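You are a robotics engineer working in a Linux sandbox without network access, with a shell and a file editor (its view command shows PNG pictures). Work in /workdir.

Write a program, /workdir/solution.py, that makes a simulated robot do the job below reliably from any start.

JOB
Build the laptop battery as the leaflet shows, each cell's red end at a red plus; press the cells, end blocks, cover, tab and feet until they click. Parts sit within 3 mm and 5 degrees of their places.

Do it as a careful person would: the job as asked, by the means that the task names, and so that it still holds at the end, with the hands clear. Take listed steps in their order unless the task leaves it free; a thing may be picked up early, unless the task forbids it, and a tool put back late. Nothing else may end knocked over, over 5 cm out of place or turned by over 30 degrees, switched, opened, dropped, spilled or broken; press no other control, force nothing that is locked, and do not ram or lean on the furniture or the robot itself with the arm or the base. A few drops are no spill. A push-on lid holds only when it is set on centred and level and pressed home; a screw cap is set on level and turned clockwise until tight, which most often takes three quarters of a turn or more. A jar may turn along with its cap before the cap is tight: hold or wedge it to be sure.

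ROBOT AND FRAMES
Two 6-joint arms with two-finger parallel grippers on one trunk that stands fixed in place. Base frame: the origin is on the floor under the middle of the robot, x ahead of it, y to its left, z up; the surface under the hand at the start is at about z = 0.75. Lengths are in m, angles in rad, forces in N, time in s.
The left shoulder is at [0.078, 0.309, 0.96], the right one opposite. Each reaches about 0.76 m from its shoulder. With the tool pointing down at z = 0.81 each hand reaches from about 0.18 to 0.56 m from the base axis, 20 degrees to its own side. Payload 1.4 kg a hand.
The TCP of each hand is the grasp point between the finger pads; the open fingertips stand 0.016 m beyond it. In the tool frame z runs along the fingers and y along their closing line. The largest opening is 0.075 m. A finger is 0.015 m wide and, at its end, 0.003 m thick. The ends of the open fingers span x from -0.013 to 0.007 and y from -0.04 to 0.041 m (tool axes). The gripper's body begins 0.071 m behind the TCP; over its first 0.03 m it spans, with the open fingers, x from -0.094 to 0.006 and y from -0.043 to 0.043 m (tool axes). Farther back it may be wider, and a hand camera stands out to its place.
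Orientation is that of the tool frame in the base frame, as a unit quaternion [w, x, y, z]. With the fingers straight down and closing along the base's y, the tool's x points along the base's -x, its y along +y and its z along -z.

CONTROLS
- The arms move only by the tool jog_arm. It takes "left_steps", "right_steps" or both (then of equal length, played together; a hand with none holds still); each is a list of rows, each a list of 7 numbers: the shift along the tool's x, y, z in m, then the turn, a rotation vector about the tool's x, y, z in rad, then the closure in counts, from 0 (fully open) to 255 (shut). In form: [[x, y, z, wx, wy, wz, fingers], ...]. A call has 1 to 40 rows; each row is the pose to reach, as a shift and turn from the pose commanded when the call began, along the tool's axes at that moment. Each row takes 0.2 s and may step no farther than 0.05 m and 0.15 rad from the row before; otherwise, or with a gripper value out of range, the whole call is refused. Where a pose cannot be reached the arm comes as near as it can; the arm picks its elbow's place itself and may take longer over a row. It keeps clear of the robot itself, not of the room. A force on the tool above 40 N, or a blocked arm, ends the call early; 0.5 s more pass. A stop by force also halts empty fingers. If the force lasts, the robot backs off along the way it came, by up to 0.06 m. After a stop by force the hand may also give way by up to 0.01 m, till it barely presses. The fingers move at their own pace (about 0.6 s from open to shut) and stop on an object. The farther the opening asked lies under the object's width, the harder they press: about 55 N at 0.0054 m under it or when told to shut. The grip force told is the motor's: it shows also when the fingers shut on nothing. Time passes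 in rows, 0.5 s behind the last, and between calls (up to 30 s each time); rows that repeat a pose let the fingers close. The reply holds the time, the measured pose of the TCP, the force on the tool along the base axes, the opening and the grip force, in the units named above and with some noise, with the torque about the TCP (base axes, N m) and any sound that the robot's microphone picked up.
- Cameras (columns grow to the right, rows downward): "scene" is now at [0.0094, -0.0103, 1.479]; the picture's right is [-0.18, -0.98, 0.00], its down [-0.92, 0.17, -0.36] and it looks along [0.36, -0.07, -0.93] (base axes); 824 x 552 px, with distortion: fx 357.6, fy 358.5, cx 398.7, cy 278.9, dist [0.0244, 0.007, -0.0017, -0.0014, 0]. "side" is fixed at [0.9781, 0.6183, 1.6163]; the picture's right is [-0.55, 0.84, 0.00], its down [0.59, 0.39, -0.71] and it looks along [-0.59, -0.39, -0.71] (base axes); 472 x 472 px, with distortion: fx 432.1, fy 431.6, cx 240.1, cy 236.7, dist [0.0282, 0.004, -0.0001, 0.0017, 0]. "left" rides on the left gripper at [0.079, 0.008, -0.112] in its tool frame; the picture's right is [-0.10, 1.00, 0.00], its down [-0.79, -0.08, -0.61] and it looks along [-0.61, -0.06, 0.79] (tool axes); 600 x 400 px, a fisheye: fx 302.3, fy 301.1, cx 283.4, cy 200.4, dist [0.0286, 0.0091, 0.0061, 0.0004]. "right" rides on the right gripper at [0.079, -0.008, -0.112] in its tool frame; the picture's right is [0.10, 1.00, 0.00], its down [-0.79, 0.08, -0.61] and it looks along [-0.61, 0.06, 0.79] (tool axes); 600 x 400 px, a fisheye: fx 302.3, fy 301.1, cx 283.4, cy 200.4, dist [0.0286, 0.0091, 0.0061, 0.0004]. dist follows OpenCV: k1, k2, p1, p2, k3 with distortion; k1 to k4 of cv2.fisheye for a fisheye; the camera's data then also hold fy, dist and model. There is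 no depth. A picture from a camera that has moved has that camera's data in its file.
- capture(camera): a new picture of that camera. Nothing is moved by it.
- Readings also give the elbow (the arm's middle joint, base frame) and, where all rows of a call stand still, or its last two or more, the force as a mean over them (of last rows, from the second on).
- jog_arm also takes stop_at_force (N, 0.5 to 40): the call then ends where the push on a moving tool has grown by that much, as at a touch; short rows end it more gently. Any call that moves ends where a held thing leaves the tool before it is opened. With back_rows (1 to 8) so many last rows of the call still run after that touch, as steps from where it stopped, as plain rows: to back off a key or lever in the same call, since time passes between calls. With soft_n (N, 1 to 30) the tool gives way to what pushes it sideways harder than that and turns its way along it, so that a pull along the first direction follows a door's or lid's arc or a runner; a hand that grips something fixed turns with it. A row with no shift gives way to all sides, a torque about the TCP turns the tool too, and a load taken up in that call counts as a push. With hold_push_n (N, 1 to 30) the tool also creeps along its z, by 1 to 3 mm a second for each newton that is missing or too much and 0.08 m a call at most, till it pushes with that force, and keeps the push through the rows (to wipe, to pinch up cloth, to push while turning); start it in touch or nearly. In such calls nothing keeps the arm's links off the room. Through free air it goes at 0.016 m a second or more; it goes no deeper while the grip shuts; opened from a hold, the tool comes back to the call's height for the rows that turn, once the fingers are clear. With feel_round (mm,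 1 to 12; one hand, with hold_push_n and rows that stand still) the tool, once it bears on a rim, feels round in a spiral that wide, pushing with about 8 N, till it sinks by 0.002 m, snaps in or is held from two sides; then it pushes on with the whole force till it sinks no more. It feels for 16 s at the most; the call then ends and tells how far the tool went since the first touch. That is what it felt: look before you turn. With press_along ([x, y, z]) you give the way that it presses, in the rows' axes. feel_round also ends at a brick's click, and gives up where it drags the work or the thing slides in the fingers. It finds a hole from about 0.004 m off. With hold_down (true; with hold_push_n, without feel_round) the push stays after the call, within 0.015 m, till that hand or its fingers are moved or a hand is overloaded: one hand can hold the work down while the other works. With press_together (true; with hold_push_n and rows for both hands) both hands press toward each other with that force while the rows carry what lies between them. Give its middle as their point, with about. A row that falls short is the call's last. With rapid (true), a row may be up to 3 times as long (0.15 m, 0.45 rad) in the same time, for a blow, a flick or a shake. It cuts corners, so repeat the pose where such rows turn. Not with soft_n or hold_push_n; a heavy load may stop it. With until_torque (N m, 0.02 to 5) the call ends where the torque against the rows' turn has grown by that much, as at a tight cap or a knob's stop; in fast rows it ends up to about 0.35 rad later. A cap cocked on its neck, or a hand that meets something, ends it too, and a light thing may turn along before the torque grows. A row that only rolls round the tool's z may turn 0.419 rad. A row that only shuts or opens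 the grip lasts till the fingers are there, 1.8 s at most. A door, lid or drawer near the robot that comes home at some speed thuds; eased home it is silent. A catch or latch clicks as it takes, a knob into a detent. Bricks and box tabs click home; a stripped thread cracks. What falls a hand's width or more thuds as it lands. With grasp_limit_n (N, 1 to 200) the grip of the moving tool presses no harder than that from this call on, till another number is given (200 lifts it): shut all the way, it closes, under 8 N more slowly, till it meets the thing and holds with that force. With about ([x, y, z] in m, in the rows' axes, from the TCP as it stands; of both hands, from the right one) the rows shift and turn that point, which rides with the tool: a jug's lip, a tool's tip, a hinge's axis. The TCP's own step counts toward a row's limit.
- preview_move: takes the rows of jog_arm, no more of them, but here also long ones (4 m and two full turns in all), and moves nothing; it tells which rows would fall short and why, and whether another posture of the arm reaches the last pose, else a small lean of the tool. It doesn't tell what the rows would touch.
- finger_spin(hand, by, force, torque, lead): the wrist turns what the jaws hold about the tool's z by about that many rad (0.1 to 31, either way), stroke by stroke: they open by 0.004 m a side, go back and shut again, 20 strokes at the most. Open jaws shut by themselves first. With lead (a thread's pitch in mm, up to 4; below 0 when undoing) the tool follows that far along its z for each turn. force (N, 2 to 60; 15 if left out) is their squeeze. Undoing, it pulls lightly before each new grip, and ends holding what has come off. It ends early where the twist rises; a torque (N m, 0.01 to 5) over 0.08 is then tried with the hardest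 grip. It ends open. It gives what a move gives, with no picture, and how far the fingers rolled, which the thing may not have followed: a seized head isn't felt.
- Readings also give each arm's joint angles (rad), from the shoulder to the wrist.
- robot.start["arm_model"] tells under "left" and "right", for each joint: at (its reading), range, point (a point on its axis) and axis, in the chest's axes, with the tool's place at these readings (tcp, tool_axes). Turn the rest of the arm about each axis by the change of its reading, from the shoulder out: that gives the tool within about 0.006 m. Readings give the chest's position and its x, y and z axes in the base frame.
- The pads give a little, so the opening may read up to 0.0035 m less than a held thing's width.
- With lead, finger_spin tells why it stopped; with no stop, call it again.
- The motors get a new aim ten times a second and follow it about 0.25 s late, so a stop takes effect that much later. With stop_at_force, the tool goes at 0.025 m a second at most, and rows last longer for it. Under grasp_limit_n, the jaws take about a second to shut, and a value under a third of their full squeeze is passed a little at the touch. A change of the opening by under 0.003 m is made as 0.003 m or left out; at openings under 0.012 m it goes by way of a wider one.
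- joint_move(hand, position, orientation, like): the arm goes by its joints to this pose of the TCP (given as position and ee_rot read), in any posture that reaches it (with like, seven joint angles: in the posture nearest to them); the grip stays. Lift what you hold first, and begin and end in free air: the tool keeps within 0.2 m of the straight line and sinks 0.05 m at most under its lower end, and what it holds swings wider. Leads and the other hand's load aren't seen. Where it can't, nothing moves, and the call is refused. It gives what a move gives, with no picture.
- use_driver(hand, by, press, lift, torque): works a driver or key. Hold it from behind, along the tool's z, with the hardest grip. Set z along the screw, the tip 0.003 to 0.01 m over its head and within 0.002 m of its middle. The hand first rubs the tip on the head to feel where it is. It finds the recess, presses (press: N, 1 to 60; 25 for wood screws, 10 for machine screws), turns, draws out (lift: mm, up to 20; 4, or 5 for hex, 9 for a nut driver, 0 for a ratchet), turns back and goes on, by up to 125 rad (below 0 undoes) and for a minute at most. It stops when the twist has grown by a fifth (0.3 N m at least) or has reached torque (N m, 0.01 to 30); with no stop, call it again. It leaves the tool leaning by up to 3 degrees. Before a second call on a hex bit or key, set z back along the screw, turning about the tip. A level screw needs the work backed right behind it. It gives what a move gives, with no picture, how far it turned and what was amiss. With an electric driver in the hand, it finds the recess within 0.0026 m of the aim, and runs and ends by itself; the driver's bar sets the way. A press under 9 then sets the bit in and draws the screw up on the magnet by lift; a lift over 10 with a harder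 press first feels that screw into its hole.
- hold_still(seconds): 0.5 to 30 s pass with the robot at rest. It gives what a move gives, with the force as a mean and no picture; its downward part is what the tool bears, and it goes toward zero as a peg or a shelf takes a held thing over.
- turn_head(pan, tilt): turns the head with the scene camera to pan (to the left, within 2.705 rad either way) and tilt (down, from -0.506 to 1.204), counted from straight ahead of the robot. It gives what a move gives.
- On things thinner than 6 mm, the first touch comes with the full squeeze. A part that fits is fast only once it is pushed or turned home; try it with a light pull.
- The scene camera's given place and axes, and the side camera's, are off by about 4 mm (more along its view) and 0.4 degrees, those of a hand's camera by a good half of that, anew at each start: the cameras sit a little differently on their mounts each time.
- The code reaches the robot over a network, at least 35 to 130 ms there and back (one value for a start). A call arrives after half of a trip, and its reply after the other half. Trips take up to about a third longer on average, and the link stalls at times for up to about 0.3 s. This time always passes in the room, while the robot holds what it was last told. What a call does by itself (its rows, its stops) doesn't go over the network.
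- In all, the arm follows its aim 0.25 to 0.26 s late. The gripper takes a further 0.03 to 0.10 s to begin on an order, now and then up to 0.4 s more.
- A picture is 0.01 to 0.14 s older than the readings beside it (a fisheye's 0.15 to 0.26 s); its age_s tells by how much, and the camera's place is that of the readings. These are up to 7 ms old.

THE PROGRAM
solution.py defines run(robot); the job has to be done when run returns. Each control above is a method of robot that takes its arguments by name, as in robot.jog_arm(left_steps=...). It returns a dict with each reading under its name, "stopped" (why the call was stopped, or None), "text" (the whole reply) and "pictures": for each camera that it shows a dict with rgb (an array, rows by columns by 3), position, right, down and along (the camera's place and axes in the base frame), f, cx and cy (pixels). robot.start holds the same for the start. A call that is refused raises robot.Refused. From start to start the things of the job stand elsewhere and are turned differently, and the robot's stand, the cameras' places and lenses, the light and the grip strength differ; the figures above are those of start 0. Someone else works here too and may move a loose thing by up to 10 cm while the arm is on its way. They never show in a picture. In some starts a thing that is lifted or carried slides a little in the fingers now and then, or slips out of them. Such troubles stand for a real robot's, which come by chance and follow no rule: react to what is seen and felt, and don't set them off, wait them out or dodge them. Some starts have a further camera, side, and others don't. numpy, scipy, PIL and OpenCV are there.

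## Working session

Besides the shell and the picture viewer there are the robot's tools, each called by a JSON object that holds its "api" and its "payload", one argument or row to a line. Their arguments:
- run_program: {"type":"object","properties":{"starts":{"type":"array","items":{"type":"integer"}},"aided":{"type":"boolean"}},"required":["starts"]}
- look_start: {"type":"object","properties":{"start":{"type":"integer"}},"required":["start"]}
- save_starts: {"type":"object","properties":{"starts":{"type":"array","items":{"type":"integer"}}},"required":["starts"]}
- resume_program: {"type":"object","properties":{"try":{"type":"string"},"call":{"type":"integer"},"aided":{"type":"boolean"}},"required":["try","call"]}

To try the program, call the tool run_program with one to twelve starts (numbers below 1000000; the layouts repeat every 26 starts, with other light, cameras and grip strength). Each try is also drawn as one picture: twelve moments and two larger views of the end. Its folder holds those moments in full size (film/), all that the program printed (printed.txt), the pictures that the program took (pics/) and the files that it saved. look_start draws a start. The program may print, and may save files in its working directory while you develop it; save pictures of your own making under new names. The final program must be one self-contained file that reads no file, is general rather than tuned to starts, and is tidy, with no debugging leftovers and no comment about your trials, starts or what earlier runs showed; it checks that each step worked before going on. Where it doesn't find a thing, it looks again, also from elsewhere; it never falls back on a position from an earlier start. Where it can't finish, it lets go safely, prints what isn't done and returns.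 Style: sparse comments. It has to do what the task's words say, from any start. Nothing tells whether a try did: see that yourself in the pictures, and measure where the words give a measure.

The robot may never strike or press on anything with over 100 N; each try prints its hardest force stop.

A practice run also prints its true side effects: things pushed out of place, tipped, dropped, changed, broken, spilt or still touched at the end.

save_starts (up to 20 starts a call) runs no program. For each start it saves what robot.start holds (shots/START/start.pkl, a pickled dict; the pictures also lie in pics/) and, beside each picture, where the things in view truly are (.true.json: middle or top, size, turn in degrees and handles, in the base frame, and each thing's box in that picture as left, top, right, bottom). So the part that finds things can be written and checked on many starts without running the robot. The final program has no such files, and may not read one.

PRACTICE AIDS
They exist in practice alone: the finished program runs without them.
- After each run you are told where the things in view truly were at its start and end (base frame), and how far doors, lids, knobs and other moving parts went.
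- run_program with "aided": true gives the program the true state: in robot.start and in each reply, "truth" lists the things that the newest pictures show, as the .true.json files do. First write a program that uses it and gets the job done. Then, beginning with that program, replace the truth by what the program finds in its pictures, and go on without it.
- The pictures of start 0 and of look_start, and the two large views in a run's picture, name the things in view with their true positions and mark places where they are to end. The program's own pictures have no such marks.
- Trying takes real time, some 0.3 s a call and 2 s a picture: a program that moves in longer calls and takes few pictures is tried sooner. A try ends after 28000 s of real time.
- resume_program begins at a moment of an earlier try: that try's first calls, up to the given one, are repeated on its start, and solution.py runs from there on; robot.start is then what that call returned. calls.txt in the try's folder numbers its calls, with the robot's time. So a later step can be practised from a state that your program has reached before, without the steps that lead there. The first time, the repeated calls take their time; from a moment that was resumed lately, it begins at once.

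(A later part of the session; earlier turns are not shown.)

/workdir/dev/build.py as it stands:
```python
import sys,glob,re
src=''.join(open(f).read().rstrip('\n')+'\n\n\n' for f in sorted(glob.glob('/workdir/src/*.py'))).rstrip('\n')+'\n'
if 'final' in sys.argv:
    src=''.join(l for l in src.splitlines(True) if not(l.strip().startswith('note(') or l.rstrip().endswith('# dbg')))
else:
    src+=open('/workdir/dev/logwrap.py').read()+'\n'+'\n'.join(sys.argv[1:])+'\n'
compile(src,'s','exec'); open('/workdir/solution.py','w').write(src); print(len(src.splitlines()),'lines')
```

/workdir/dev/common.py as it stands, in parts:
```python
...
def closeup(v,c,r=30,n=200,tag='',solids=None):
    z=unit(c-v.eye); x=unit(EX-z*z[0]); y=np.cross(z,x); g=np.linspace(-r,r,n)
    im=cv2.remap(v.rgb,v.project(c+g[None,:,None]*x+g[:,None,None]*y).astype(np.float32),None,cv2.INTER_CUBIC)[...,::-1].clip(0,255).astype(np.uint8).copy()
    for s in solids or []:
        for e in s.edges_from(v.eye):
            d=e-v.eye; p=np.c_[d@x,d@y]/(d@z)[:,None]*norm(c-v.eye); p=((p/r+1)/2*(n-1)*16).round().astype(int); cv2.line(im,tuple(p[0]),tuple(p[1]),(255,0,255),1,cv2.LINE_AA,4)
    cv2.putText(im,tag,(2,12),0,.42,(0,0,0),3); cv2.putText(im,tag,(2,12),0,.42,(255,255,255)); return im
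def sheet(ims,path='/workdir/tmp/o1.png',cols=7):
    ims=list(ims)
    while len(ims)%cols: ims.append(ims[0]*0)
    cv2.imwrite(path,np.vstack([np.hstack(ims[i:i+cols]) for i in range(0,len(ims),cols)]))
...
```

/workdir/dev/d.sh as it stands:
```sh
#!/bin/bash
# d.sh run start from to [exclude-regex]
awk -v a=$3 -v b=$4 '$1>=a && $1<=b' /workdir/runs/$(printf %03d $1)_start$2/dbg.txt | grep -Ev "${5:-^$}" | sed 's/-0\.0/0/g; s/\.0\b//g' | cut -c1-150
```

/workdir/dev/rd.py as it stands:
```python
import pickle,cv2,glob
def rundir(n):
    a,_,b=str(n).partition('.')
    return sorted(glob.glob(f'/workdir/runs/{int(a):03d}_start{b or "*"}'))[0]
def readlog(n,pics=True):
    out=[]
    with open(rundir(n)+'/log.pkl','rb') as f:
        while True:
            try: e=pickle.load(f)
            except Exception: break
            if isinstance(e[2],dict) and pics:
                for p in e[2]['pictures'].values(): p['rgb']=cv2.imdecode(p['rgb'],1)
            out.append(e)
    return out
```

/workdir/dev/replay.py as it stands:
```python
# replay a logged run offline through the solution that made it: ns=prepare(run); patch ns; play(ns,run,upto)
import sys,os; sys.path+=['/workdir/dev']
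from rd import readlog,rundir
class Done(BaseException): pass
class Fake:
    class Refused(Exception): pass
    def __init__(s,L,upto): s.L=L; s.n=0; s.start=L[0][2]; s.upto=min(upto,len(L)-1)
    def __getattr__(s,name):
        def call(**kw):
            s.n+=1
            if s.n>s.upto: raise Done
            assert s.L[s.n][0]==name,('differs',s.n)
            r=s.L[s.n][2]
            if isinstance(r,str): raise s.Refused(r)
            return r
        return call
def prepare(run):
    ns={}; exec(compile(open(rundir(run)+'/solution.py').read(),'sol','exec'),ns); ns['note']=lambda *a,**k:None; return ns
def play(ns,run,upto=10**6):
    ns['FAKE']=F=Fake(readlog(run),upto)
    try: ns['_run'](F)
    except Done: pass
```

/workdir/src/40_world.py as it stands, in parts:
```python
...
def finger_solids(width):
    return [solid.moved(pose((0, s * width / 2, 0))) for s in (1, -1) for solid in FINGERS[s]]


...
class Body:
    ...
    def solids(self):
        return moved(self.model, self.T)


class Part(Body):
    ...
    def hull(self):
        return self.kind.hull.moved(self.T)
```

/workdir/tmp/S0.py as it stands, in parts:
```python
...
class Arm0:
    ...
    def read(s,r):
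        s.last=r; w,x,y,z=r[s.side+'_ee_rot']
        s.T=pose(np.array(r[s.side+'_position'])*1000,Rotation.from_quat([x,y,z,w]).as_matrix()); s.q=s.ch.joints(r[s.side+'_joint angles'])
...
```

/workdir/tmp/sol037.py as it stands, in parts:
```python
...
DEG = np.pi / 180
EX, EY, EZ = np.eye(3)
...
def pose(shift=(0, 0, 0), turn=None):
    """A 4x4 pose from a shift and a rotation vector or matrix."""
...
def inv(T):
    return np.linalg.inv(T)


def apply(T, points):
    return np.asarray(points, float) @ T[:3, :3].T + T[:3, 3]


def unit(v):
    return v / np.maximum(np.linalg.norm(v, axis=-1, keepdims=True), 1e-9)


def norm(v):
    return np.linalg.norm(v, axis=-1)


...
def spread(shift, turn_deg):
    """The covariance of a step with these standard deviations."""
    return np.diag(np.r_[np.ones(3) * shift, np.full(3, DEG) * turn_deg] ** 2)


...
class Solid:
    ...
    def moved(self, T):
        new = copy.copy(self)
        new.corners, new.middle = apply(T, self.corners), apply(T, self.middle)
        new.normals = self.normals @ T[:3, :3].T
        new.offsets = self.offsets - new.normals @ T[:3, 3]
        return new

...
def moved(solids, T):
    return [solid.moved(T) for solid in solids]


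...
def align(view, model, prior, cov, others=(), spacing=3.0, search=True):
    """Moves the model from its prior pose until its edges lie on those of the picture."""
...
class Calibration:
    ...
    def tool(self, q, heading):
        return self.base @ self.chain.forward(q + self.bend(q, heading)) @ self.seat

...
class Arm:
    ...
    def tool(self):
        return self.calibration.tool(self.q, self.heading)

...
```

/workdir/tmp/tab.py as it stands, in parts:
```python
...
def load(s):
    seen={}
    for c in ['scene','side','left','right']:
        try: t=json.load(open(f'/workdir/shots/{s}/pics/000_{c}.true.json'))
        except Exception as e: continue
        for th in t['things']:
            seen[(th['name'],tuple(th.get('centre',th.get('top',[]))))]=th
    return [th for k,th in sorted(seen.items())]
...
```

View /workdir/tmp/o1.png

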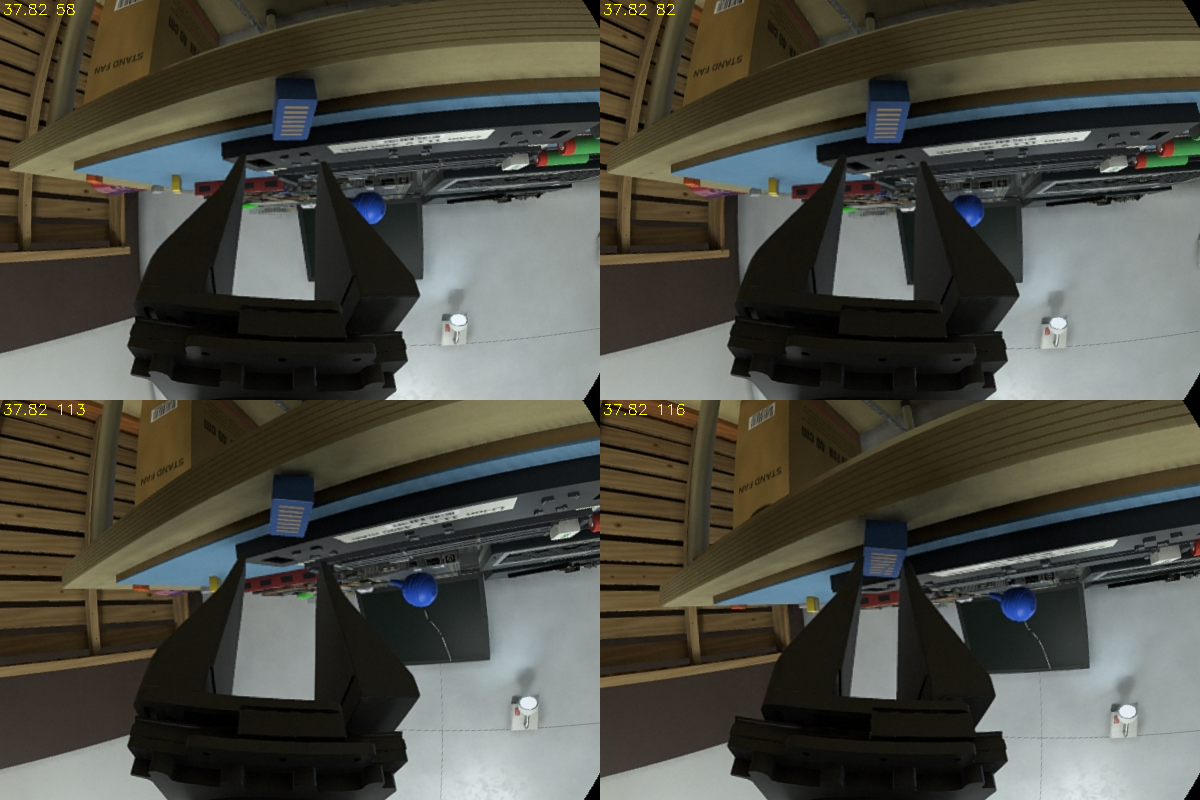

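```bash
cd /workdir && grep -h "mount" runs/037_start82/dbg.txt; dev/d.sh 37 82 48 60; dev/d.sh 37 82 104 122; grep "touch\|set down" runs/037_start82/dbg.txt | cut -c1-50 | tr '\n' ';'; cat > tmp/v1.py <<'EOF'
exec(open('/workdir/dev/common.py').read())
exec(open('/workdir/dev/replay.py').read())
run=sys.argv[1]; calls=list(map(int,sys.argv[2:])); ns=prepare(run); ims=[]
old=ns['Scene'].look
def look(self,arm,first=False):
    v=old(self,arm,first); n=ns['FAKE'].n
    if n in calls:
        tip=apply(arm.tool,(0,0,15)); S=moved(finger_solids(arm.width),arm.tool)+([arm.load.kind.hull.moved(arm.tool@arm.hold)] if arm.load else [p.hull for p in self.parts if norm(p.place-tip)<60])
        ims.append(closeup(v,tip,40,500,f'{n}',S+self.bench.solids[:2]))
    return v
ns['Scene'].look=look; play(ns,run,max(calls)); sheet([(255*(i/255)**.7).astype(np.uint8) for i in ims],cols=min(3,len(ims)))
EOF
python3 tmp/v1.py 37.82 113 116 121
```

```text
7 mount 0.78 [-1.8 -2.5 -1.5 0.1 0.0 -0.0] 
16 mount 0.77 [1.0 -0.3 0.4 0.1 0.1 -0.1] 
48 ===== contact block 
50 look l 0.72/199 0.81/463 [-1.1 -1.3 -1.3 -0.1 0.2 0] 
50 measure block 0.57 True [64 -164.7 2.5 -13.2 -6.8 153.1] TRUE [64.8 -163.8 2] y-27 t17
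50 refine block 0.70/355 True [63.9 -165.1 2.6 -14.3 -5.2 153.2] TRUE [64.8 -163.8 2] y-27 t17
52 look l 0.74/284 0.77/304 [-0.3 0.4 0.7 0.4 0.1 0] 
52 measure block 0.52 True [63.3 -164.8 2.5 -13.2 -6.7 153.5] TRUE [64.8 -163.8 2] y-27 t17
52 refine block 0.70/297 True [62.9 -164.9 2.5 -14.2 -6.3 154.2] TRUE [64.8 -163.8 2] y-27 t17
52 plan right 1.64 True take [60.6 -174 19.3 170.9 45.9 -122.4] leave [115.2 -4.5 32.6 -180 32 -90.1] 
58 look r 0.54/204 0.30/116 [2.9 -1.5 1.8 0.6 -0.1 0] 
58 refine block 0.43/348 True [61.9 -164.9 2.3 -14.6 -5.6 155.2] TRUE [64.8 -163.8 2] y-27 t17
59 landed [-1.1 -0.8 -0.1 -0.2 0.1 -0.1] 
60 width 0.00 20.00 16.00 
104 look l 0.72/195 0.80/465 [0.2 -0.7 0 0 0 -0.1] 
104 measure block 0.99 True [60 -162.4 2.8 -12.3 -10.3 140.7] TRUE [58.8 -163.9 3] y-40 t16
104 refine block 0.86/363 True [60.2 -162.4 2.2 -12.2 -10.5 141.1] TRUE [58.8 -163.9 3] y-40 t16
106 look l 0.75/439 0.79/296 [-0.2 0.2 -0.1 0.1 0 0] 
106 measure block 0.87 True [59.8 -162.6 2.9 -11.4 -9.8 140.8] TRUE [58.8 -163.9 3] y-40 t16
106 refine block 0.77/298 True [59.8 -162.4 2.4 -12 -10 141] TRUE [58.8 -163.9 3] y-40 t16
106 plan right 1.59 True take [56.4 -171.3 18.9 165.2 47 -140] leave [115.3 -4.9 32.3 -180 36 -90] 
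113 look r 0.63/308 0.29/135 [0 -1.5 -0.3 -0.2 0 0] 
113 refine block 0.40/327 True [57.2 -161.5 2 -11.6 -10.1 140.6] TRUE [58.8 -163.9 3] y-40 t16
114 landed [-1.8 -0.5 0.8 0.3 0.3 0] 
115 width 18.50 20.00 16.00 
116 look r 0.36/174 0.43/116 [-2.5 0.2 1.7 0.2 0.3 0] 
116 hold 0.30/296 [0.4 -0.1 0.5 0.1 0.4 0.2] 18.50 
121 look r 0.76/93 0.75/705 [0 -0.9 0.3 0 -0.1 0.1] 
121 hold 0.26/301 [-0.3 0 0.1 0 -0.2 0.1] 18.50 
121 hold 0.32/293 [-2.6 0 4.1 0 -1.3 -0.3] 18.50 
46 touch [-1.5 0.1 -0.3 -0.1 0.0 -0.1] [-114.3 3.2;184 touch [0.8 0.2 -0.6 0.1 -0.0 0.3] [116.8 -2.5 ;225 touch [0.4 -1.8 0.3 -0.0 -0.2 0.3] [116.9 -3.5;253 touch [-1.9 0.3 -1.1 0.0 0.1 -0.1] [-59.6 10.0;279 touch [-1.4 0.6 -2.8 0.0 -0.3 0.5] [-0.3 5.3 4;303 touch [-1.8 0.3 -3.4 -0.1 -0.0 0.2] [69.2 -0.3;326 touch [0.4 -2.1 -1.4 -0.3 0.2 0.0] [-69.4 -20.;350 touch [-2.7 0.7 -2.2 -0.2 0.4 0.3] [-0.6 -25.5;368 set down [-1.1 -0.0 -0.1 0.2 0.5 -0.4] ;394 touch [-1.8 -0.2 -3.6 -0.0 0.5 -0.2] [68.1 -32;414 set down [0.5 -0.9 -1.4 -0.3 -0.4 -0.0] ;492 touch [-2.4 -1.0 -2.6 -0.6 0.4 -0.1] [-1.0 -1.;601 set down [0.0 -4.6 -5.7 -1.0 0.0 0.2] ;642 touch [-2.4 -0.9 0.0 -0.4 0.2 0.6] [-81.1 1.0 ;660 set down [-0.8 -0.2 -0.2 -0.2 0.7 -0.0] ;688 set down [2.2 -1.9 -0.9 -0.3 -0.2 -0.2] ;714 touch [1.2 -0.9 0.9 -0.1 -0.0 -0.2] [83.5 -4.3;734 set down [1.4 -3.1 -0.7 -0.6 -0.3 -0.1] ;778 set down [2.1 -3.3 0.2 -0.5 0.0 -0.0] ;835 touch [0.2 -0.1 0.3 -0.2 -0.2 0.1] [1.3 8.3 50;Trouble: the grasp of the block failed
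Trouble: the right arm stopped short: stopped in row 1 (right hand): the force on the tool passed its limit at 40 N (the readings are from after the stop); the commanded pose is now the measured one
```

View /workdir/tmp/o1.png

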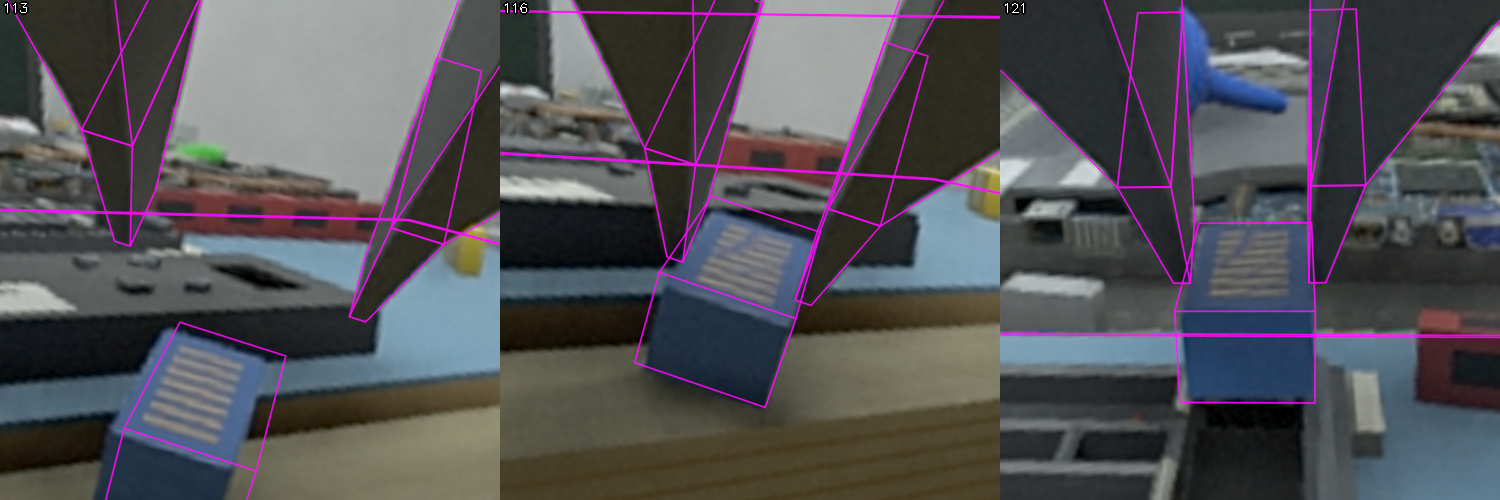

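```bash
cd /workdir && cat > tmp/v2.py <<'EOF'
exec(open('/workdir/dev/common.py').read())
exec(open('/workdir/dev/replay.py').read())
run=sys.argv[1]; upto=int(sys.argv[2]); ns=prepare(run); L=readlog(run)
old=ns['Scene'].look
def look(self,arm,first=False):
    v=old(self,arm,first); n=ns['FAKE'].n; tr=L[n][2].get('truth') or []
    sh=[t for t in tr if 'shell' in t['name'] and 'centre' in t]
    if arm.load and sh:
        M=pose(np.r_[np.array(sh[0]['centre'][:2])*1000,760],EZ*sh[0]['yaw']*DEG)
        c=[apply(self.battery.T@inv(M),np.array(t['centre'])*1000) for t in tr if ns['_NAMES'].get(t['name'])==arm.load.kind.name and 'centre' in t]
        if c:
            B=arm.tool@arm.hold; p=min(c,key=lambda p:norm(p-B[:3,3]))
            s=unit(B[:3,3]-v.eye); cov=spread(0.7,1)+np.outer(np.r_[s*6,0,0,0],np.r_[s*6,0,0,0])
            f=align(v,arm.load.kind.solids,B,cov,self.fixed,2.0); g=align(v,arm.load.kind.solids,B,spread(.5,1),self.fixed,2.0)
            print(n,arm.side[0],arm.load.kind.name,'true-believed in tool',arm.tool[:3,:3].T@(p-B[:3,3]),'along sight %.1f'%(s@(p-B[:3,3])),'fit %.1f %.2f vs %.2f'%(s@(f.T-B)[:3,3],f.score,g.score))
    return v
ns['Scene'].look=look; ns['print']=lambda *a:None; play(ns,run,upto)
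EOF
python3 tmp/v2.py 37.82 840
```

```text
31 l gauge true-believed in tool [ 3.   1.1 -0.5] along sight -2.0 fit -1.0 0.34 vs 0.31
39 l gauge true-believed in tool [-1.4 -1.7 -0.7] along sight 0.2 fit -3.1 0.76 vs 0.78
116 r block true-believed in tool [-0.8 -5.4  1.6] along sight 1.5 fit 8.8 0.34 vs 0.24
121 r block true-believed in tool [-1.8  0.3  3.8] along sight 4.2 fit 5.4 0.33 vs 0.27
150 r block true-believed in tool [-3.9  0.8  4.1] along sight 5.5 fit -1.1 0.21 vs 0.22
154 r block true-believed in tool [-5.2  0.9  6.4] along sight 8.1 fit 5.8 0.21 vs 0.19
158 r block true-believed in tool [-1.2  0.6  0.7] along sight 1.2 fit 1.5 0.22 vs 0.22
161 r block true-believed in tool [-2.2  0.2 -1.5] along sight -0.2 fit 5.1 0.25 vs 0.24
166 r block true-believed in tool [-2.9  0.3 -1.2] along sight 0.3 fit 2.9 0.26 vs 0.26
170 r block true-believed in tool [-2.9 -0.1 -6.8] along sight -4.6 fit -1.0 0.33 vs 0.35
173 r block true-believed in tool [-5.9  0.5 -3.6] along sight -0.4 fit -5.9 0.31 vs 0.30
199 r block true-believed in tool [ 3.4  0.3 -2.5] along sight -3.9 fit -1.3 0.20 vs 0.18
203 r block true-believed in tool [-1.9  0.1  0.2] along sight 1.1 fit 1.7 0.24 vs 0.23
206 r block true-believed in tool [-0.2 -0.5 -0.1] along sight -0.0 fit -7.0 0.22 vs 0.18
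211 r block true-believed in tool [-5.6  0.5  5.9] along sight 7.9 fit 6.7 0.27 vs 0.20
215 r block true-believed in tool [-0.5  0.5  0.8] along sight 1.0 fit 0.8 0.27 vs 0.28
218 r block true-believed in tool [-0.8 -0.3  0.7] along sight 0.9 fit -3.1 0.22 vs 0.21
243 l cell true-believed in tool [ 1.2 -0.7 -0.8] along sight -1.3 fit 1.0 0.57 vs 0.57
246 l cell true-believed in tool [-0.9 -1.1  0.3] along sight 0.8 fit 1.5 0.35 vs 0.36
269 l cell true-believed in tool [-0.1 -1.  -0.7] along sight -0.5 fit 0.1 0.44 vs 0.45
272 l cell true-believed in tool [ 0.3 -0.4 -0.3] along sight -0.4 fit -0.5 0.44 vs 0.45
293 l cell true-believed in tool [ 1.4 -0.3 -1.6] along sight -2.0 fit 3.2 0.56 vs 0.51
296 l cell true-believed in tool [ 0.4 -0.6 -1.7] along sight -1.6 fit 0.6 0.50 vs 0.38
316 l cell true-believed in tool [-0.  -0.1  1.7] along sight 1.5 fit -1.3 0.51 vs 0.49
319 l cell true-believed in tool [-0.9 -0.6  0.3] along sight 0.8 fit 0.7 0.50 vs 0.50
340 l cell true-believed in tool [ 1.3  0.2 -1.1] along sight -1.6 fit -0.1 0.39 vs 0.38
343 l cell true-believed in tool [ 1.  -0.1 -1.7] along sight -1.9 fit -7.0 0.27 vs 0.25
384 l cell true-believed in tool [ 1.1  0.4 -0.9] along sight -1.3 fit 1.5 0.58 vs 0.57
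387 l cell true-believed in tool [ 1.3  0.5 -1.6] along sight -2.1 fit 0.5 0.45 vs 0.47
413 r board true-believed in tool [ 2.4 -1.6 -2.8] along sight -3.7 fit -0.6 0.63 vs 0.61
429 l board true-believed in tool [ 2.  -1.4 -2.9] along sight -3.4 fit 1.6 0.43 vs 0.44
434 l board true-believed in tool [ 0.4  0.7 -0.4] along sight -0.6 fit 2.3 0.47 vs 0.44
437 l board true-believed in tool [ 0.3  0.8 -0.6] along sight -0.7 fit -2.1 0.38 vs 0.38
459 r cutout true-believed in tool [-0.   0.1 -0.3] along sight -0.2 fit 1.8 0.48 vs 0.47
462 r cutout true-believed in tool [ 0.3 -0.3  0.2] along sight 0.1 fit 1.1 0.58 vs 0.57
478 l cover true-believed in tool [ 0.5  0.5 -3.9] along sight -3.7 fit -2.0 0.72 vs 0.71
482 l cover true-believed in tool [-1.7 -0.3 -0.4] along sight 0.6 fit -0.0 0.71 vs 0.71
485 l cover true-believed in tool [-0.1 -0.2 -1.1] along sight -0.9 fit 0.1 0.70 vs 0.70
579 r foot true-believed in tool [ 0.9  0.1 -2.1] along sight -2.3 fit -0.5 0.39 vs 0.39
583 r foot true-believed in tool [ 0.1  0.1 -3.1] along sight -2.7 fit -6.0 0.40 vs 0.34
586 r foot true-believed in tool [-0.2  0.7 -3. ] along sight -2.4 fit -5.4 0.27 vs 0.25
589 r foot true-believed in tool [ 1.3 -1.  -2.3] along sight -2.7 fit -13.9 0.38 vs 0.35
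592 r foot true-believed in tool [ 0.8  1.  -3.8] along sight -3.6 fit -9.3 0.43 vs 0.37
595 r foot true-believed in tool [ 1.6  0.  -4.6] along sight -4.7 fit -2.2 0.32 vs 0.28
600 r foot true-believed in tool [  5.1  -1.2 -13.2] along sight -14.0 fit -0.2 0.50 vs 0.49
628 l foot true-believed in tool [-2.7 -1.  -3.2] along sight -1.2 fit -2.3 0.29 vs 0.24
632 l foot true-believed in tool [-0.3 -0.7 -0.4] along sight -0.1 fit -0.3 0.39 vs 0.41
635 l foot true-believed in tool [-1.9 -0.7 -0. ] along sight 1.0 fit -2.4 0.51 vs 0.38
654 l foot true-believed in tool [-0.9 -0.   1.8] along sight 2.0 fit 0.0 0.00 vs 0.00
659 l foot true-believed in tool [-2.3  0.   1.5] along sight 2.5 fit 4.8 0.68 vs 0.59
682 r foot true-believed in tool [-2.2  0.7  0.6] along sight 1.7 fit -3.4 0.53 vs 0.41
687 r foot true-believed in tool [ 1.7 -0.3 -0.4] along sight -1.3 fit 8.3 0.72 vs 0.47
700 r foot true-believed in tool [-0.6  1.5 -1.8] along sight -1.2 fit 3.0 0.22 vs 0.40
704 r foot true-believed in tool [-0.5 -0.5  0.5] along sight 0.6 fit -1.5 0.22 vs 0.22
707 r foot true-believed in tool [ 0.9  0.1 -1.1] along sight -1.4 fit 0.8 0.15 vs 0.14
733 r tab true-believed in tool [ 1.6  1.8 -3. ] along sight -3.3 fit -0.5 0.66 vs 0.66
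748 r tab true-believed in tool [-4.3 -0.3 -1.2] along sight 1.1 fit -9.3 0.86 vs 0.11
752 r tab true-believed in tool [-2.6  0.7  3.3] along sight 4.1 fit 4.9 0.41 vs 0.39
755 r tab true-believed in tool [-2.7 -2.3  3.3] along sight 4.1 fit 6.7 0.48 vs 0.43
758 r tab true-believed in tool [-2.6  0.1  3.2] along sight 4.1 fit 2.0 0.43 vs 0.43
761 r tab true-believed in tool [-2.4  0.   3. ] along sight 3.8 fit 4.9 0.59 vs 0.54
764 r tab true-believed in tool [-2.4  0.3  2.5] along sight 3.4 fit 4.7 0.40 vs 0.39
767 r tab true-believed in tool [-3.4  0.7  2.5] along sight 4.0 fit 4.9 0.56 vs 0.51
770 r tab true-believed in tool [-2.3  0.   2.1] along sight 3.0 fit -4.4 0.38 vs 0.39
773 r tab true-believed in tool [-1.6 -1.1  3. ] along sight 3.4 fit 4.1 0.61 vs 0.56
777 r tab true-believed in tool [-0.4 -1.  -1.5] along sight -1.1 fit 5.1 0.73 vs 0.67
803 r tab true-believed in tool [ 1.2 -0.2 -2.2] along sight -2.5 fit 3.6 0.78 vs 0.78
807 r tab true-believed in tool [-1.7  0.7  1.8] along sight 2.5 fit 4.0 0.44 vs 0.41
810 r tab true-believed in tool [-1.4 -0.5  1.7] along sight 2.2 fit 3.0 0.58 vs 0.55
813 r tab true-believed in tool [-1.5  0.1  1.5] along sight 2.1 fit 3.1 0.39 vs 0.38
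816 r tab true-believed in tool [-2.8  0.2  2. ] along sight 3.2 fit 2.1 0.61 vs 0.59
819 r tab true-believed in tool [-1.4 -0.5  1.4] along sight 1.9 fit 3.2 0.42 vs 0.40
822 r tab true-believed in tool [-1.7  0.5  1. ] along sight 1.7 fit 2.6 0.60 vs 0.56
825 r tab true-believed in tool [-0.6  0.1  1.5] along sight 1.6 fit -1.6 0.37 vs 0.37
828 r tab true-believed in tool [-1.8  0.2  1.6] along sight 2.3 fit 2.5 0.55 vs 0.53
```

```bash
cd /workdir && ls && wc -l src/*.py && python3 dev/build.py && wc solution.py && python3 -c "import ast;ast.parse(open('solution.py').read())"
```

```text
dev
pics
runs
shots
solution.py
src
start0
tmp
    72 src/10_math.py
    61 src/20_kin.py
    86 src/30_solid.py
   182 src/40_world.py
   172 src/50_vision.py
   255 src/55_find.py
   338 src/60_arm.py
   254 src/70_plan.py
   260 src/80_scene.py
   355 src/90_job.py
  2035 total
2124 lines
  2124  13823 112217 solution.py
```

```bash
cd /workdir && cat src/90_job.py
```

```text
# ---------------------------------------------------------------- the job

GRIP_FORCE, PRESS_FORCES = 40, (14, 20, 26, 31, 36)
PRESS_POINT, CELL_UNDER_TIPS = np.array([5.8, 0, 15.5]), np.array([1.5, 0, 24.7])


class Job:
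    """Fills the seats in the leaflet's order."""

    def __init__(self, robot):
        self.robot, self.scene, self.planner, self.last_move, self.pops = robot, Scene(robot), None, None, 0

    def heard(self, sound):
        return sum(line.count(sound) for arm in self.scene.arms for line in arm.heard)

    @property
    def clicked(self):
        return self.heard("snap") + self.heard("click") > 0

    def forget_sounds(self):
        self.pops += self.heard("pop")
        for arm in self.scene.arms:
            arm.heard.clear()

    def check_hold(self, arm, view, covs):
        """Measures how the part lies in the fingers; a wider covariance wins only if it fits clearly better."""
        turn, believed, least = np.kron(np.eye(2), arm.tool[:3, :3]), arm.tool @ arm.hold, 0.2
        for cov in (turn @ cov @ turn.T for cov in covs):
            fit = align(view, arm.load.model, believed, cov, self.scene.fixed + self.scene.loose(), 2.0)
            note("hold", f"{fit.score:.2f}/{fit.count}", turn.T @ offset(fit.T, believed), arm.width)
            if fit.score > least and plausible(offset(fit.T, believed), cov):
                arm.hold, least = inv(arm.tool) @ fit.T, fit.score + 0.08

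    def pick(self, part, move):
        scene, arm, planned = self.scene, move.arm, part.T
        arm.opening = self.planner.opening(part, move)
        scene.reach(arm, pose(22 * way_out(move.take)) @ move.take)
        part.missed.append(move.take)
        if not scene.refine(part, scene.look(arm), spread((1.5, 1.5, 0.3), (0.7, 0.7, 2))) and len(part.missed) % 2:
            raise Trouble(f"the {part.kind.name} is not under the fingers")
        take = part.T @ inv(planned) @ move.take
        arm.land(take)
        arm.grip(0, grasp_limit_n=GRIP_FORCE)
        note("width", arm.width, move.width, self.planner.opening(part, move) - move.width)
        if abs(arm.width + PAD_GIVE - move.width) > 1.8:
            arm.grip(min(max(move.width, arm.width) + move.gap, OPEN))
            arm.back_off()
            raise Trouble(f"the grasp of the {part.kind.name} failed")
        scene.parts.remove(part)
        arm.load, arm.hold, self.last_move, part.missed, part.tries = part, move.hold, move, [], 0
        view = scene.look(arm)
        arm.hold = nudged(move.hold, offset(inv(arm.tool) @ part.T, inv(take) @ part.T) * (1, 0, 1, 0, 1, 0))
        self.check_hold(arm, view, [spread((0.8, 0.4, 0.5), (0.5, 1.5, 0.5))])
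        arm.back_off()

    def look_at_load(self, arm):
        """The part may lie as believed or have slid, and a long one may have swung round the fingertips."""
        view, kind, swing = self.scene.look(arm), arm.load.kind, lever(FINGER_TIP * EZ, arm.hold[:3, 3])
        covs = [spread((0.5, 0.3, 0.4), (0.4, 1.5, 0.4)), spread((3, 0.3, 3), (0.5, 4, 0.5))]
        if kind is not FOOT:  # grey on grey shows too little
            self.check_hold(arm, view, covs + [swing @ spread((4, 0.6, 4), (1, 10, 1)) @ swing.T] * (kind in (BOARD, COVER)))

    def bring(self, arm, target):
        """Carries the part to above the target and makes sure that it is still held, and how."""
        for _ in range(3):
            hold = arm.hold
            self.scene.reach(arm, raised(target @ inv(hold), 22))
            if abs(arm.width + PAD_GIVE - self.last_move.width) > 4:
                raise Trouble(f"the {arm.load.kind.name} has slipped out")
            self.look_at_load(arm)
            if plausible(offset(arm.hold, hold), spread(1.2, 1.2)):
                return

    def let_go(self, arm, gap):
        part = arm.load
        part.T, part.charts = arm.tool @ arm.hold, []
        part.top = part.T[:3, 2]
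        arm.send([arm.q])
        arm.load = None
        self.scene.parts.append(part)
        arm.grip(min(arm.width + PAD_GIVE + gap, OPEN))
        arm.back_off()

    def set_down(self, arm, target):
        self.bring(arm, target)
        T = target @ inv(arm.hold)
        arm.bear([(raised(T, 6), np.zeros(3), 3), (T, -EZ, 3), (T, -EZ, 1)], arm.hold[:3, 3])
        note("set down", offset(arm.tool, T))
        if offset(arm.tool, T)[2] > 6:
            arm.back_off()
            self.scene.survey()
            self.scene.blocked.append(arm.load.kind.hull.moved(target))
            raise Trouble(f"something lies where the {arm.load.kind.name} was to be put down")
        self.let_go(arm, PICK_GAP)

    def ease_in(self, arm, seat, target, signs, pull):
        """Comes down beside the seat with the leading edge low, drags that edge against the far rim, and levels."""
        size, axes = seat.kind.size, self.scene.battery.T[:3, :2]
        sole, T = target[:3, 3] - EZ * size[2] / 2, target @ inv(arm.hold)

        def tool_at(shift, height):
            slope = axes @ (np.sign(shift) * np.clip(seat.dip / size[:2], -8 * DEG, 8 * DEG))
            return pose(sole + axes @ shift + EZ * (height - sole[2]), np.cross(slope, EZ)) @ pose(-sole) @ T

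        shift, legs, drag = signs * np.sum([slide for slide, _ in seat.slides], 0), [], np.zeros(3)
        arm.go(tool_at(shift, seat.slides[0][1] + 13), 10, rest=0)
        for slide, height in seat.slides:
            sinking = height < seat.slides[0][1]
            kept = np.zeros(3) if sinking else 0.3 * drag
            legs += [(tool_at(shift, height - 0.3), kept, 4), (tool_at(shift, height), kept - (2.5 if sinking else 1.2) * EZ, 2)]
            moved_on = pose(-axes @ (signs * slide)) @ tool_at(shift, height)
            drag = kept - pull * axes @ unit(np.sign(signs * slide))
            legs += [(moved_on, drag - 1.2 * EZ, 4), (moved_on, drag - 0.5 * EZ, 1)]
            shift = shift - signs * slide
        legs += [(moved_on, 0.3 * drag - seat.weight * EZ, 2), (T, 0.3 * drag - seat.weight * EZ, 5), (T, np.zeros(3), 2)]
        arm.bear(legs, apply(inv(T), sole))
        note("read", offset(arm.tool @ arm.hold, target))

    def went_in(self, arm, seat, target):
        """Looks whether the held part is in its seat. The load bends the arm, so the calibration must not learn from this."""
        calibration = copy.deepcopy(arm.calibration)
        arm.calibration.fade(0, 2)
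        self.look_at_load(arm)
        miss = offset(arm.tool @ arm.hold, self.scene.battery.T @ target)
        note("eased in", self.signs, miss, arm.heard, arm.tool @ arm.hold, truth=seat.kind)
        arm.calibration = calibration
        self.scene.battery.cov = self.scene.battery.cov + sliding(0.6, 0.2)
        slack = {FOOT: 2, TAB: 2, CELL: (6, 4.5)}.get(seat.kind, 4)
        rim = {FOOT: 1.1, TAB: 1.1, CELL: 2.0, COVER: 1.7}.get(seat.kind, 2.7)
        return self.clicked or bool(np.all(np.abs(miss[:2]) < slack) and miss[2] < rim)

    def insert(self, arm, seat, target):
        """Eases the part into its seat, from another side whenever it is left riding on a rim."""
        battery = self.scene.battery
        self.forget_sounds()
        for attempt, (x, y) in enumerate(seat.signs):
            self.bring(arm, battery.T @ target)
            lean = battery.T[:3, 1] @ arm.tool[:3, 2]
            if abs(lean) > 0.22 and seat.kind not in (GAUGE, BLOCK):  # a leaning tool can drag a part, but hardly shove it
                y = np.sign(lean)
            if seat.kind is CELL:
                x *= -arm.chain.sign
            self.signs = np.array([x, y]) * 1.0  # dbg
            try:
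                self.ease_in(arm, seat, battery.T @ target, np.array([x, y]), seat.drag + attempt // 2)
            except OutOfReach:
                continue
            if self.went_in(arm, seat, target):
                sunk = apply(arm.tool, HAND_POINTS)[:, 2].min() < 21  # a finger between two parts would prise one out
                note("tips", apply(arm.tool, HAND_POINTS)[:, 2].min())
                return self.let_go(arm, (2.6 if sunk else 5) if arm.width > 62 else 9 if seat.clicks else 3.2)
            arm.back_off(15)
        raise Trouble(f"the {seat.name} does not go in")

    def press(self, part, seat):
        """Presses the part with the fingertips, harder each time, until it clicks.

        A cell rolls away under an edge and tips over its middle: it takes the flat of two fingertips, well apart.
        """
        place, point, uphill = part.place + EZ * part.kind.size[2] / 2, PRESS_POINT, np.zeros(3)
        if part.kind is CELL:
            uphill = part.T[:3, 0] * np.clip(np.round(part.T[2, 0] / 0.09), -1, 1)
            place, point = np.r_[(self.scene.battery.T @ seat.T)[:2, 3], part.place[2] + 0.8] + 10 * uphill, CELL_UNDER_TIPS
        arm, T = self.scene.aim(place, point, **seat.posture)
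        down = -EZ - 0.7 * (part.kind is CELL) * T[:3, 2] * (1, 1, 0) / T[2, 2]
        arm.opening = 26 if part.kind is CELL else 6
        self.scene.reach(arm, raised(T, 16))
        arm.bear([(raised(T, 4), np.zeros(3), 3), (T, np.zeros(3), 2), (T, 3 * down, 2)], point)
        note("touch", offset(arm.tool, T), T)
        T = arm.tool
        with contextlib.suppress(Trouble):
            for force in PRESS_FORCES:
                if not self.clicked:
                    push = force * down - 3 * uphill
                    arm.bear([(T, push, 5), (T, push, 2), (T, 2 * down, 2)], point)
                    note("press", force, offset(arm.tool, T), arm.heard)
                    T = raised(T, min(offset(arm.tool, T)[2], 0))
            arm.back_off()
        arm.regain_step()

    def push(self, place, way, distance):
        """Pushes at a place on the side of something with the shut fingertips."""
        arm, T = self.scene.aim(place, FINGER_TIP * EZ)
        points = apply(T, HAND_POINTS) - place
        T = pose(-way * np.max(points[points[:, 2] < 10] @ way) - EZ * points[:, 2].min()) @ T
        arm.opening = 0
        self.scene.reach(arm, pose(-5 * way) @ T)
        arm.follow([(arm.joints_for(pose(distance * way) @ T), 2.5)], rest=1)
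        arm.follow([(arm.joints_for(pose(-5 * way) @ arm.tool), 5)], rest=0)
        arm.back_off()

    def reseat_shell(self):
        """Looks at both ends of the shell in turn, and pushes it back in if it has been lifted onto a bracket.

        Small shifts come first, as they line it up with the brackets. The soft arm reaches farther with each push.
        """
        scene, fine, pushes = self.scene, 0, np.zeros(len(SHELL_HANDLES))
        for end in (125, -125) * 6:
            astray = scene.shell_astray(scene.look_at(np.array([end, 0, 10]), (10, 0, 60)))
            fine = fine + 1 if astray is None else 0
            if fine == 2:
                return
            if astray is not None:
                normals = SHELL_NORMALS @ scene.shell_home[:3, :3].T
                shifts = np.sum((apply(astray, SHELL_HANDLES) - apply(scene.shell_home, SHELL_HANDLES)) * normals, 1)
                i = np.where(shifts >= min(1.8, shifts.max()), pushes + shifts / 100, np.inf).argmin()
                pushes[i] += 1
                note("push shell", i, shifts[i])
                self.push(apply(astray, SHELL_HANDLES[i]), -normals[i], shifts[i] + 3 + 6 * min(pushes[i], 4))
                scene.battery.T, scene.battery.cov = scene.shell_home, sliding(1, 0.4)
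        raise Trouble("the shell is out of its brackets")

    def look_at_seat(self, seat):
        scene = self.scene
        look = functools.partial(scene.look_at, apply(scene.battery.T, seat.T[:3, 3]), PRESS_POINT + 35 * EZ, (0,), **seat.posture)
        view = look()
        if scene.shell_astray(view) is None:
            return view
        self.reseat_shell()
        return look()

    def lies_in(self, part, seat, height):
        """Looks whether the part lies in its seat, at most so high above its place."""
        scene, view = self.scene, self.look_at_seat(seat)
        place = min((scene.battery.T @ T for T in seat.ways), key=lambda T: norm(T[:3, 0] - part.T[:3, 0]))
        near, far = (align(view, part.model, raised(place, height / n), n * seat.doubt, scene.fixed + scene.loose(part), 2.0) for n in (1, 2))
        fit = far if far.score > near.score + 0.05 else near
        miss = offset(fit.T, place)
        note("in seat", f"{near.score:.2f} {far.score:.2f}", miss, fit.T, truth=seat.kind)
        if fit.score < (0.25 if seat.clicks else 0.34):
            return False
        part.T, most_turn = fit.T, (np.inf, 15, 6) if seat.kind is CELL else 8 if height else 4
        return bool(np.all(np.abs(miss[:2]) < seat.slack) and miss[2] < height + 2 and np.all(np.abs(miss[3:]) / DEG < most_turn))

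    def plan(self, seat, part):
        """The part to use and its next move, planned from a close look."""
        scene = self.scene
        self.planner = planner = Planner(scene, seat)
        for _ in range(8):
            if not scene.count(seat.kind):
                scene.search(seat.kind)
            if part not in scene.parts:
                part = min((other for other in scene.parts if other.kind is seat.kind), key=planner.ease)
            part.tries += 1
            if part.tries > 4 and part.kind in (FOOT, GAUGE):  # it may be no more than a pale patch
                scene.forget(part, part.place)
            elif scene.inspect(part):
                break
        else:
            raise Trouble(f"the {seat.kind.name} is not where it seemed to be")
        move = planner.move(part)
        if not move:
            raise Trouble(f"there is no way to grasp the {seat.kind.name}")
        note("plan", move.arm.side, move.cost, move.final, "take", move.take, "leave", move.leave)
        return part, move

    def fetch(self, seat):
        """Carries a part to its seat, with as many changes of grasp as that takes."""
        part = None
        while True:
            part, move = self.plan(seat, part)
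            target, battery = move.leave @ move.hold, self.scene.battery.T
            self.pick(part, move)
            if move.final:
                self.insert(move.arm, seat, inv(battery) @ target)
                return part
            part.detours += 1
            self.set_down(move.arm, target)

    def settle(self, part, seat):
        """Presses the part home if it has to click, and tells whether it is seated."""
        if not seat.clicks:
            return self.lies_in(part, seat, 0)
        if not self.clicked and (part.top[2] > 0 or part.kind is CELL) and self.lies_in(part, seat, seat.proud):
            self.press(part, seat)
            part.presses += 1
            if part.presses % 2 == 0 and part.kind in (FOOT, TAB):  # these look the same upside down, but then never click
                part.top = -part.top
        return self.clicked

    def part_at(self, seat):
        return next((part for part in self.scene.parts if part.kind is seat.kind and norm(part.place - seat.T[:3, 3]) < 14), None)

    def fill(self, seat, attempt):
        scene = self.scene
        if attempt % 3 == 2:
            self.reseat_shell()
        elif attempt:
            self.look_at_seat(seat)
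        if attempt and not self.part_at(seat):
            scene.survey()
            scene.scan((0, 0, 0), seat.kind)
        part = self.part_at(seat)
        if not (part and self.settle(part, seat)):
            part = self.fetch(seat)
            if not self.settle(part, seat):
                raise Trouble(f"the {seat.name} is not seated")
        scene.parts.remove(part)
        scene.wanted.remove(seat.kind)
        scene.battery.model = scene.battery.model + moved(seat.kind.solids, seat.T)
        self.forget_sounds()

    def secure(self, filled):
        """A pop means that a part has come loose: presses those that lie open again, the nearest first, until one clicks."""
        first = next((i for i, seat in enumerate(filled) if seat.kind is COVER), 0)
        for seat in sorted(filled[first:], key=lambda seat: norm((seat.T - filled[-1].T)[:2, 3] * (1, 3)) or 100):
            if self.pops and seat.clicks:
                self.look_at_seat(seat)
                self.press(Part(seat.kind, self.scene.battery.T @ raised(seat.T, seat.proud / 2)), seat)
                self.pops -= self.clicked
                self.forget_sounds()
        self.pops = 0

    def recover(self):
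        """Brings the arms back under control and puts down whatever they hold."""
        for arm in self.scene.arms:
            if not arm.parked:
                arm.regain_step()
            if arm.load and abs(arm.width + PAD_GIVE - self.last_move.width) > 4:
                arm.load = None
            if arm.load:
                T = self.planner.aside(arm.load, self.last_move)
                level = T @ self.last_move.hold
                self.set_down(arm, level if np.isfinite(arm.strain_at(level @ inv(arm.hold))) else T @ arm.hold)

    def persist(self, step, arguments):
        """Tries the step with each argument in turn until it works."""
        for argument in arguments:
            try:
                self.recover()
                step(argument)
                return True
            except (Trouble, self.robot.Refused) as trouble:
                print(f"Trouble: {trouble}")
                note("TROUBLE", trouble)
        return False

    def build(self):
        """Returns the seats that stay empty."""
        if not self.persist(self.scene.get_bearings, (0.0, -0.3, 0.3)):
            return SEATS
        for i, seat in enumerate(SEATS):
            if skip(self, seat): continue  # dbg
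            note("=====", seat.name)
            if not self.persist(functools.partial(self.fill, seat), range(14)):
                return SEATS[i:]
            self.persist(self.secure, [SEATS[:i + 1]] * 3)
        return []


def run(robot):
    job = Job(robot)
    empty = job.build()
    job.persist(job.scene.park, [None] * 3)
    print("Not done: " + ", ".join(seat.name for seat in empty) if empty else "The battery is built.")
```

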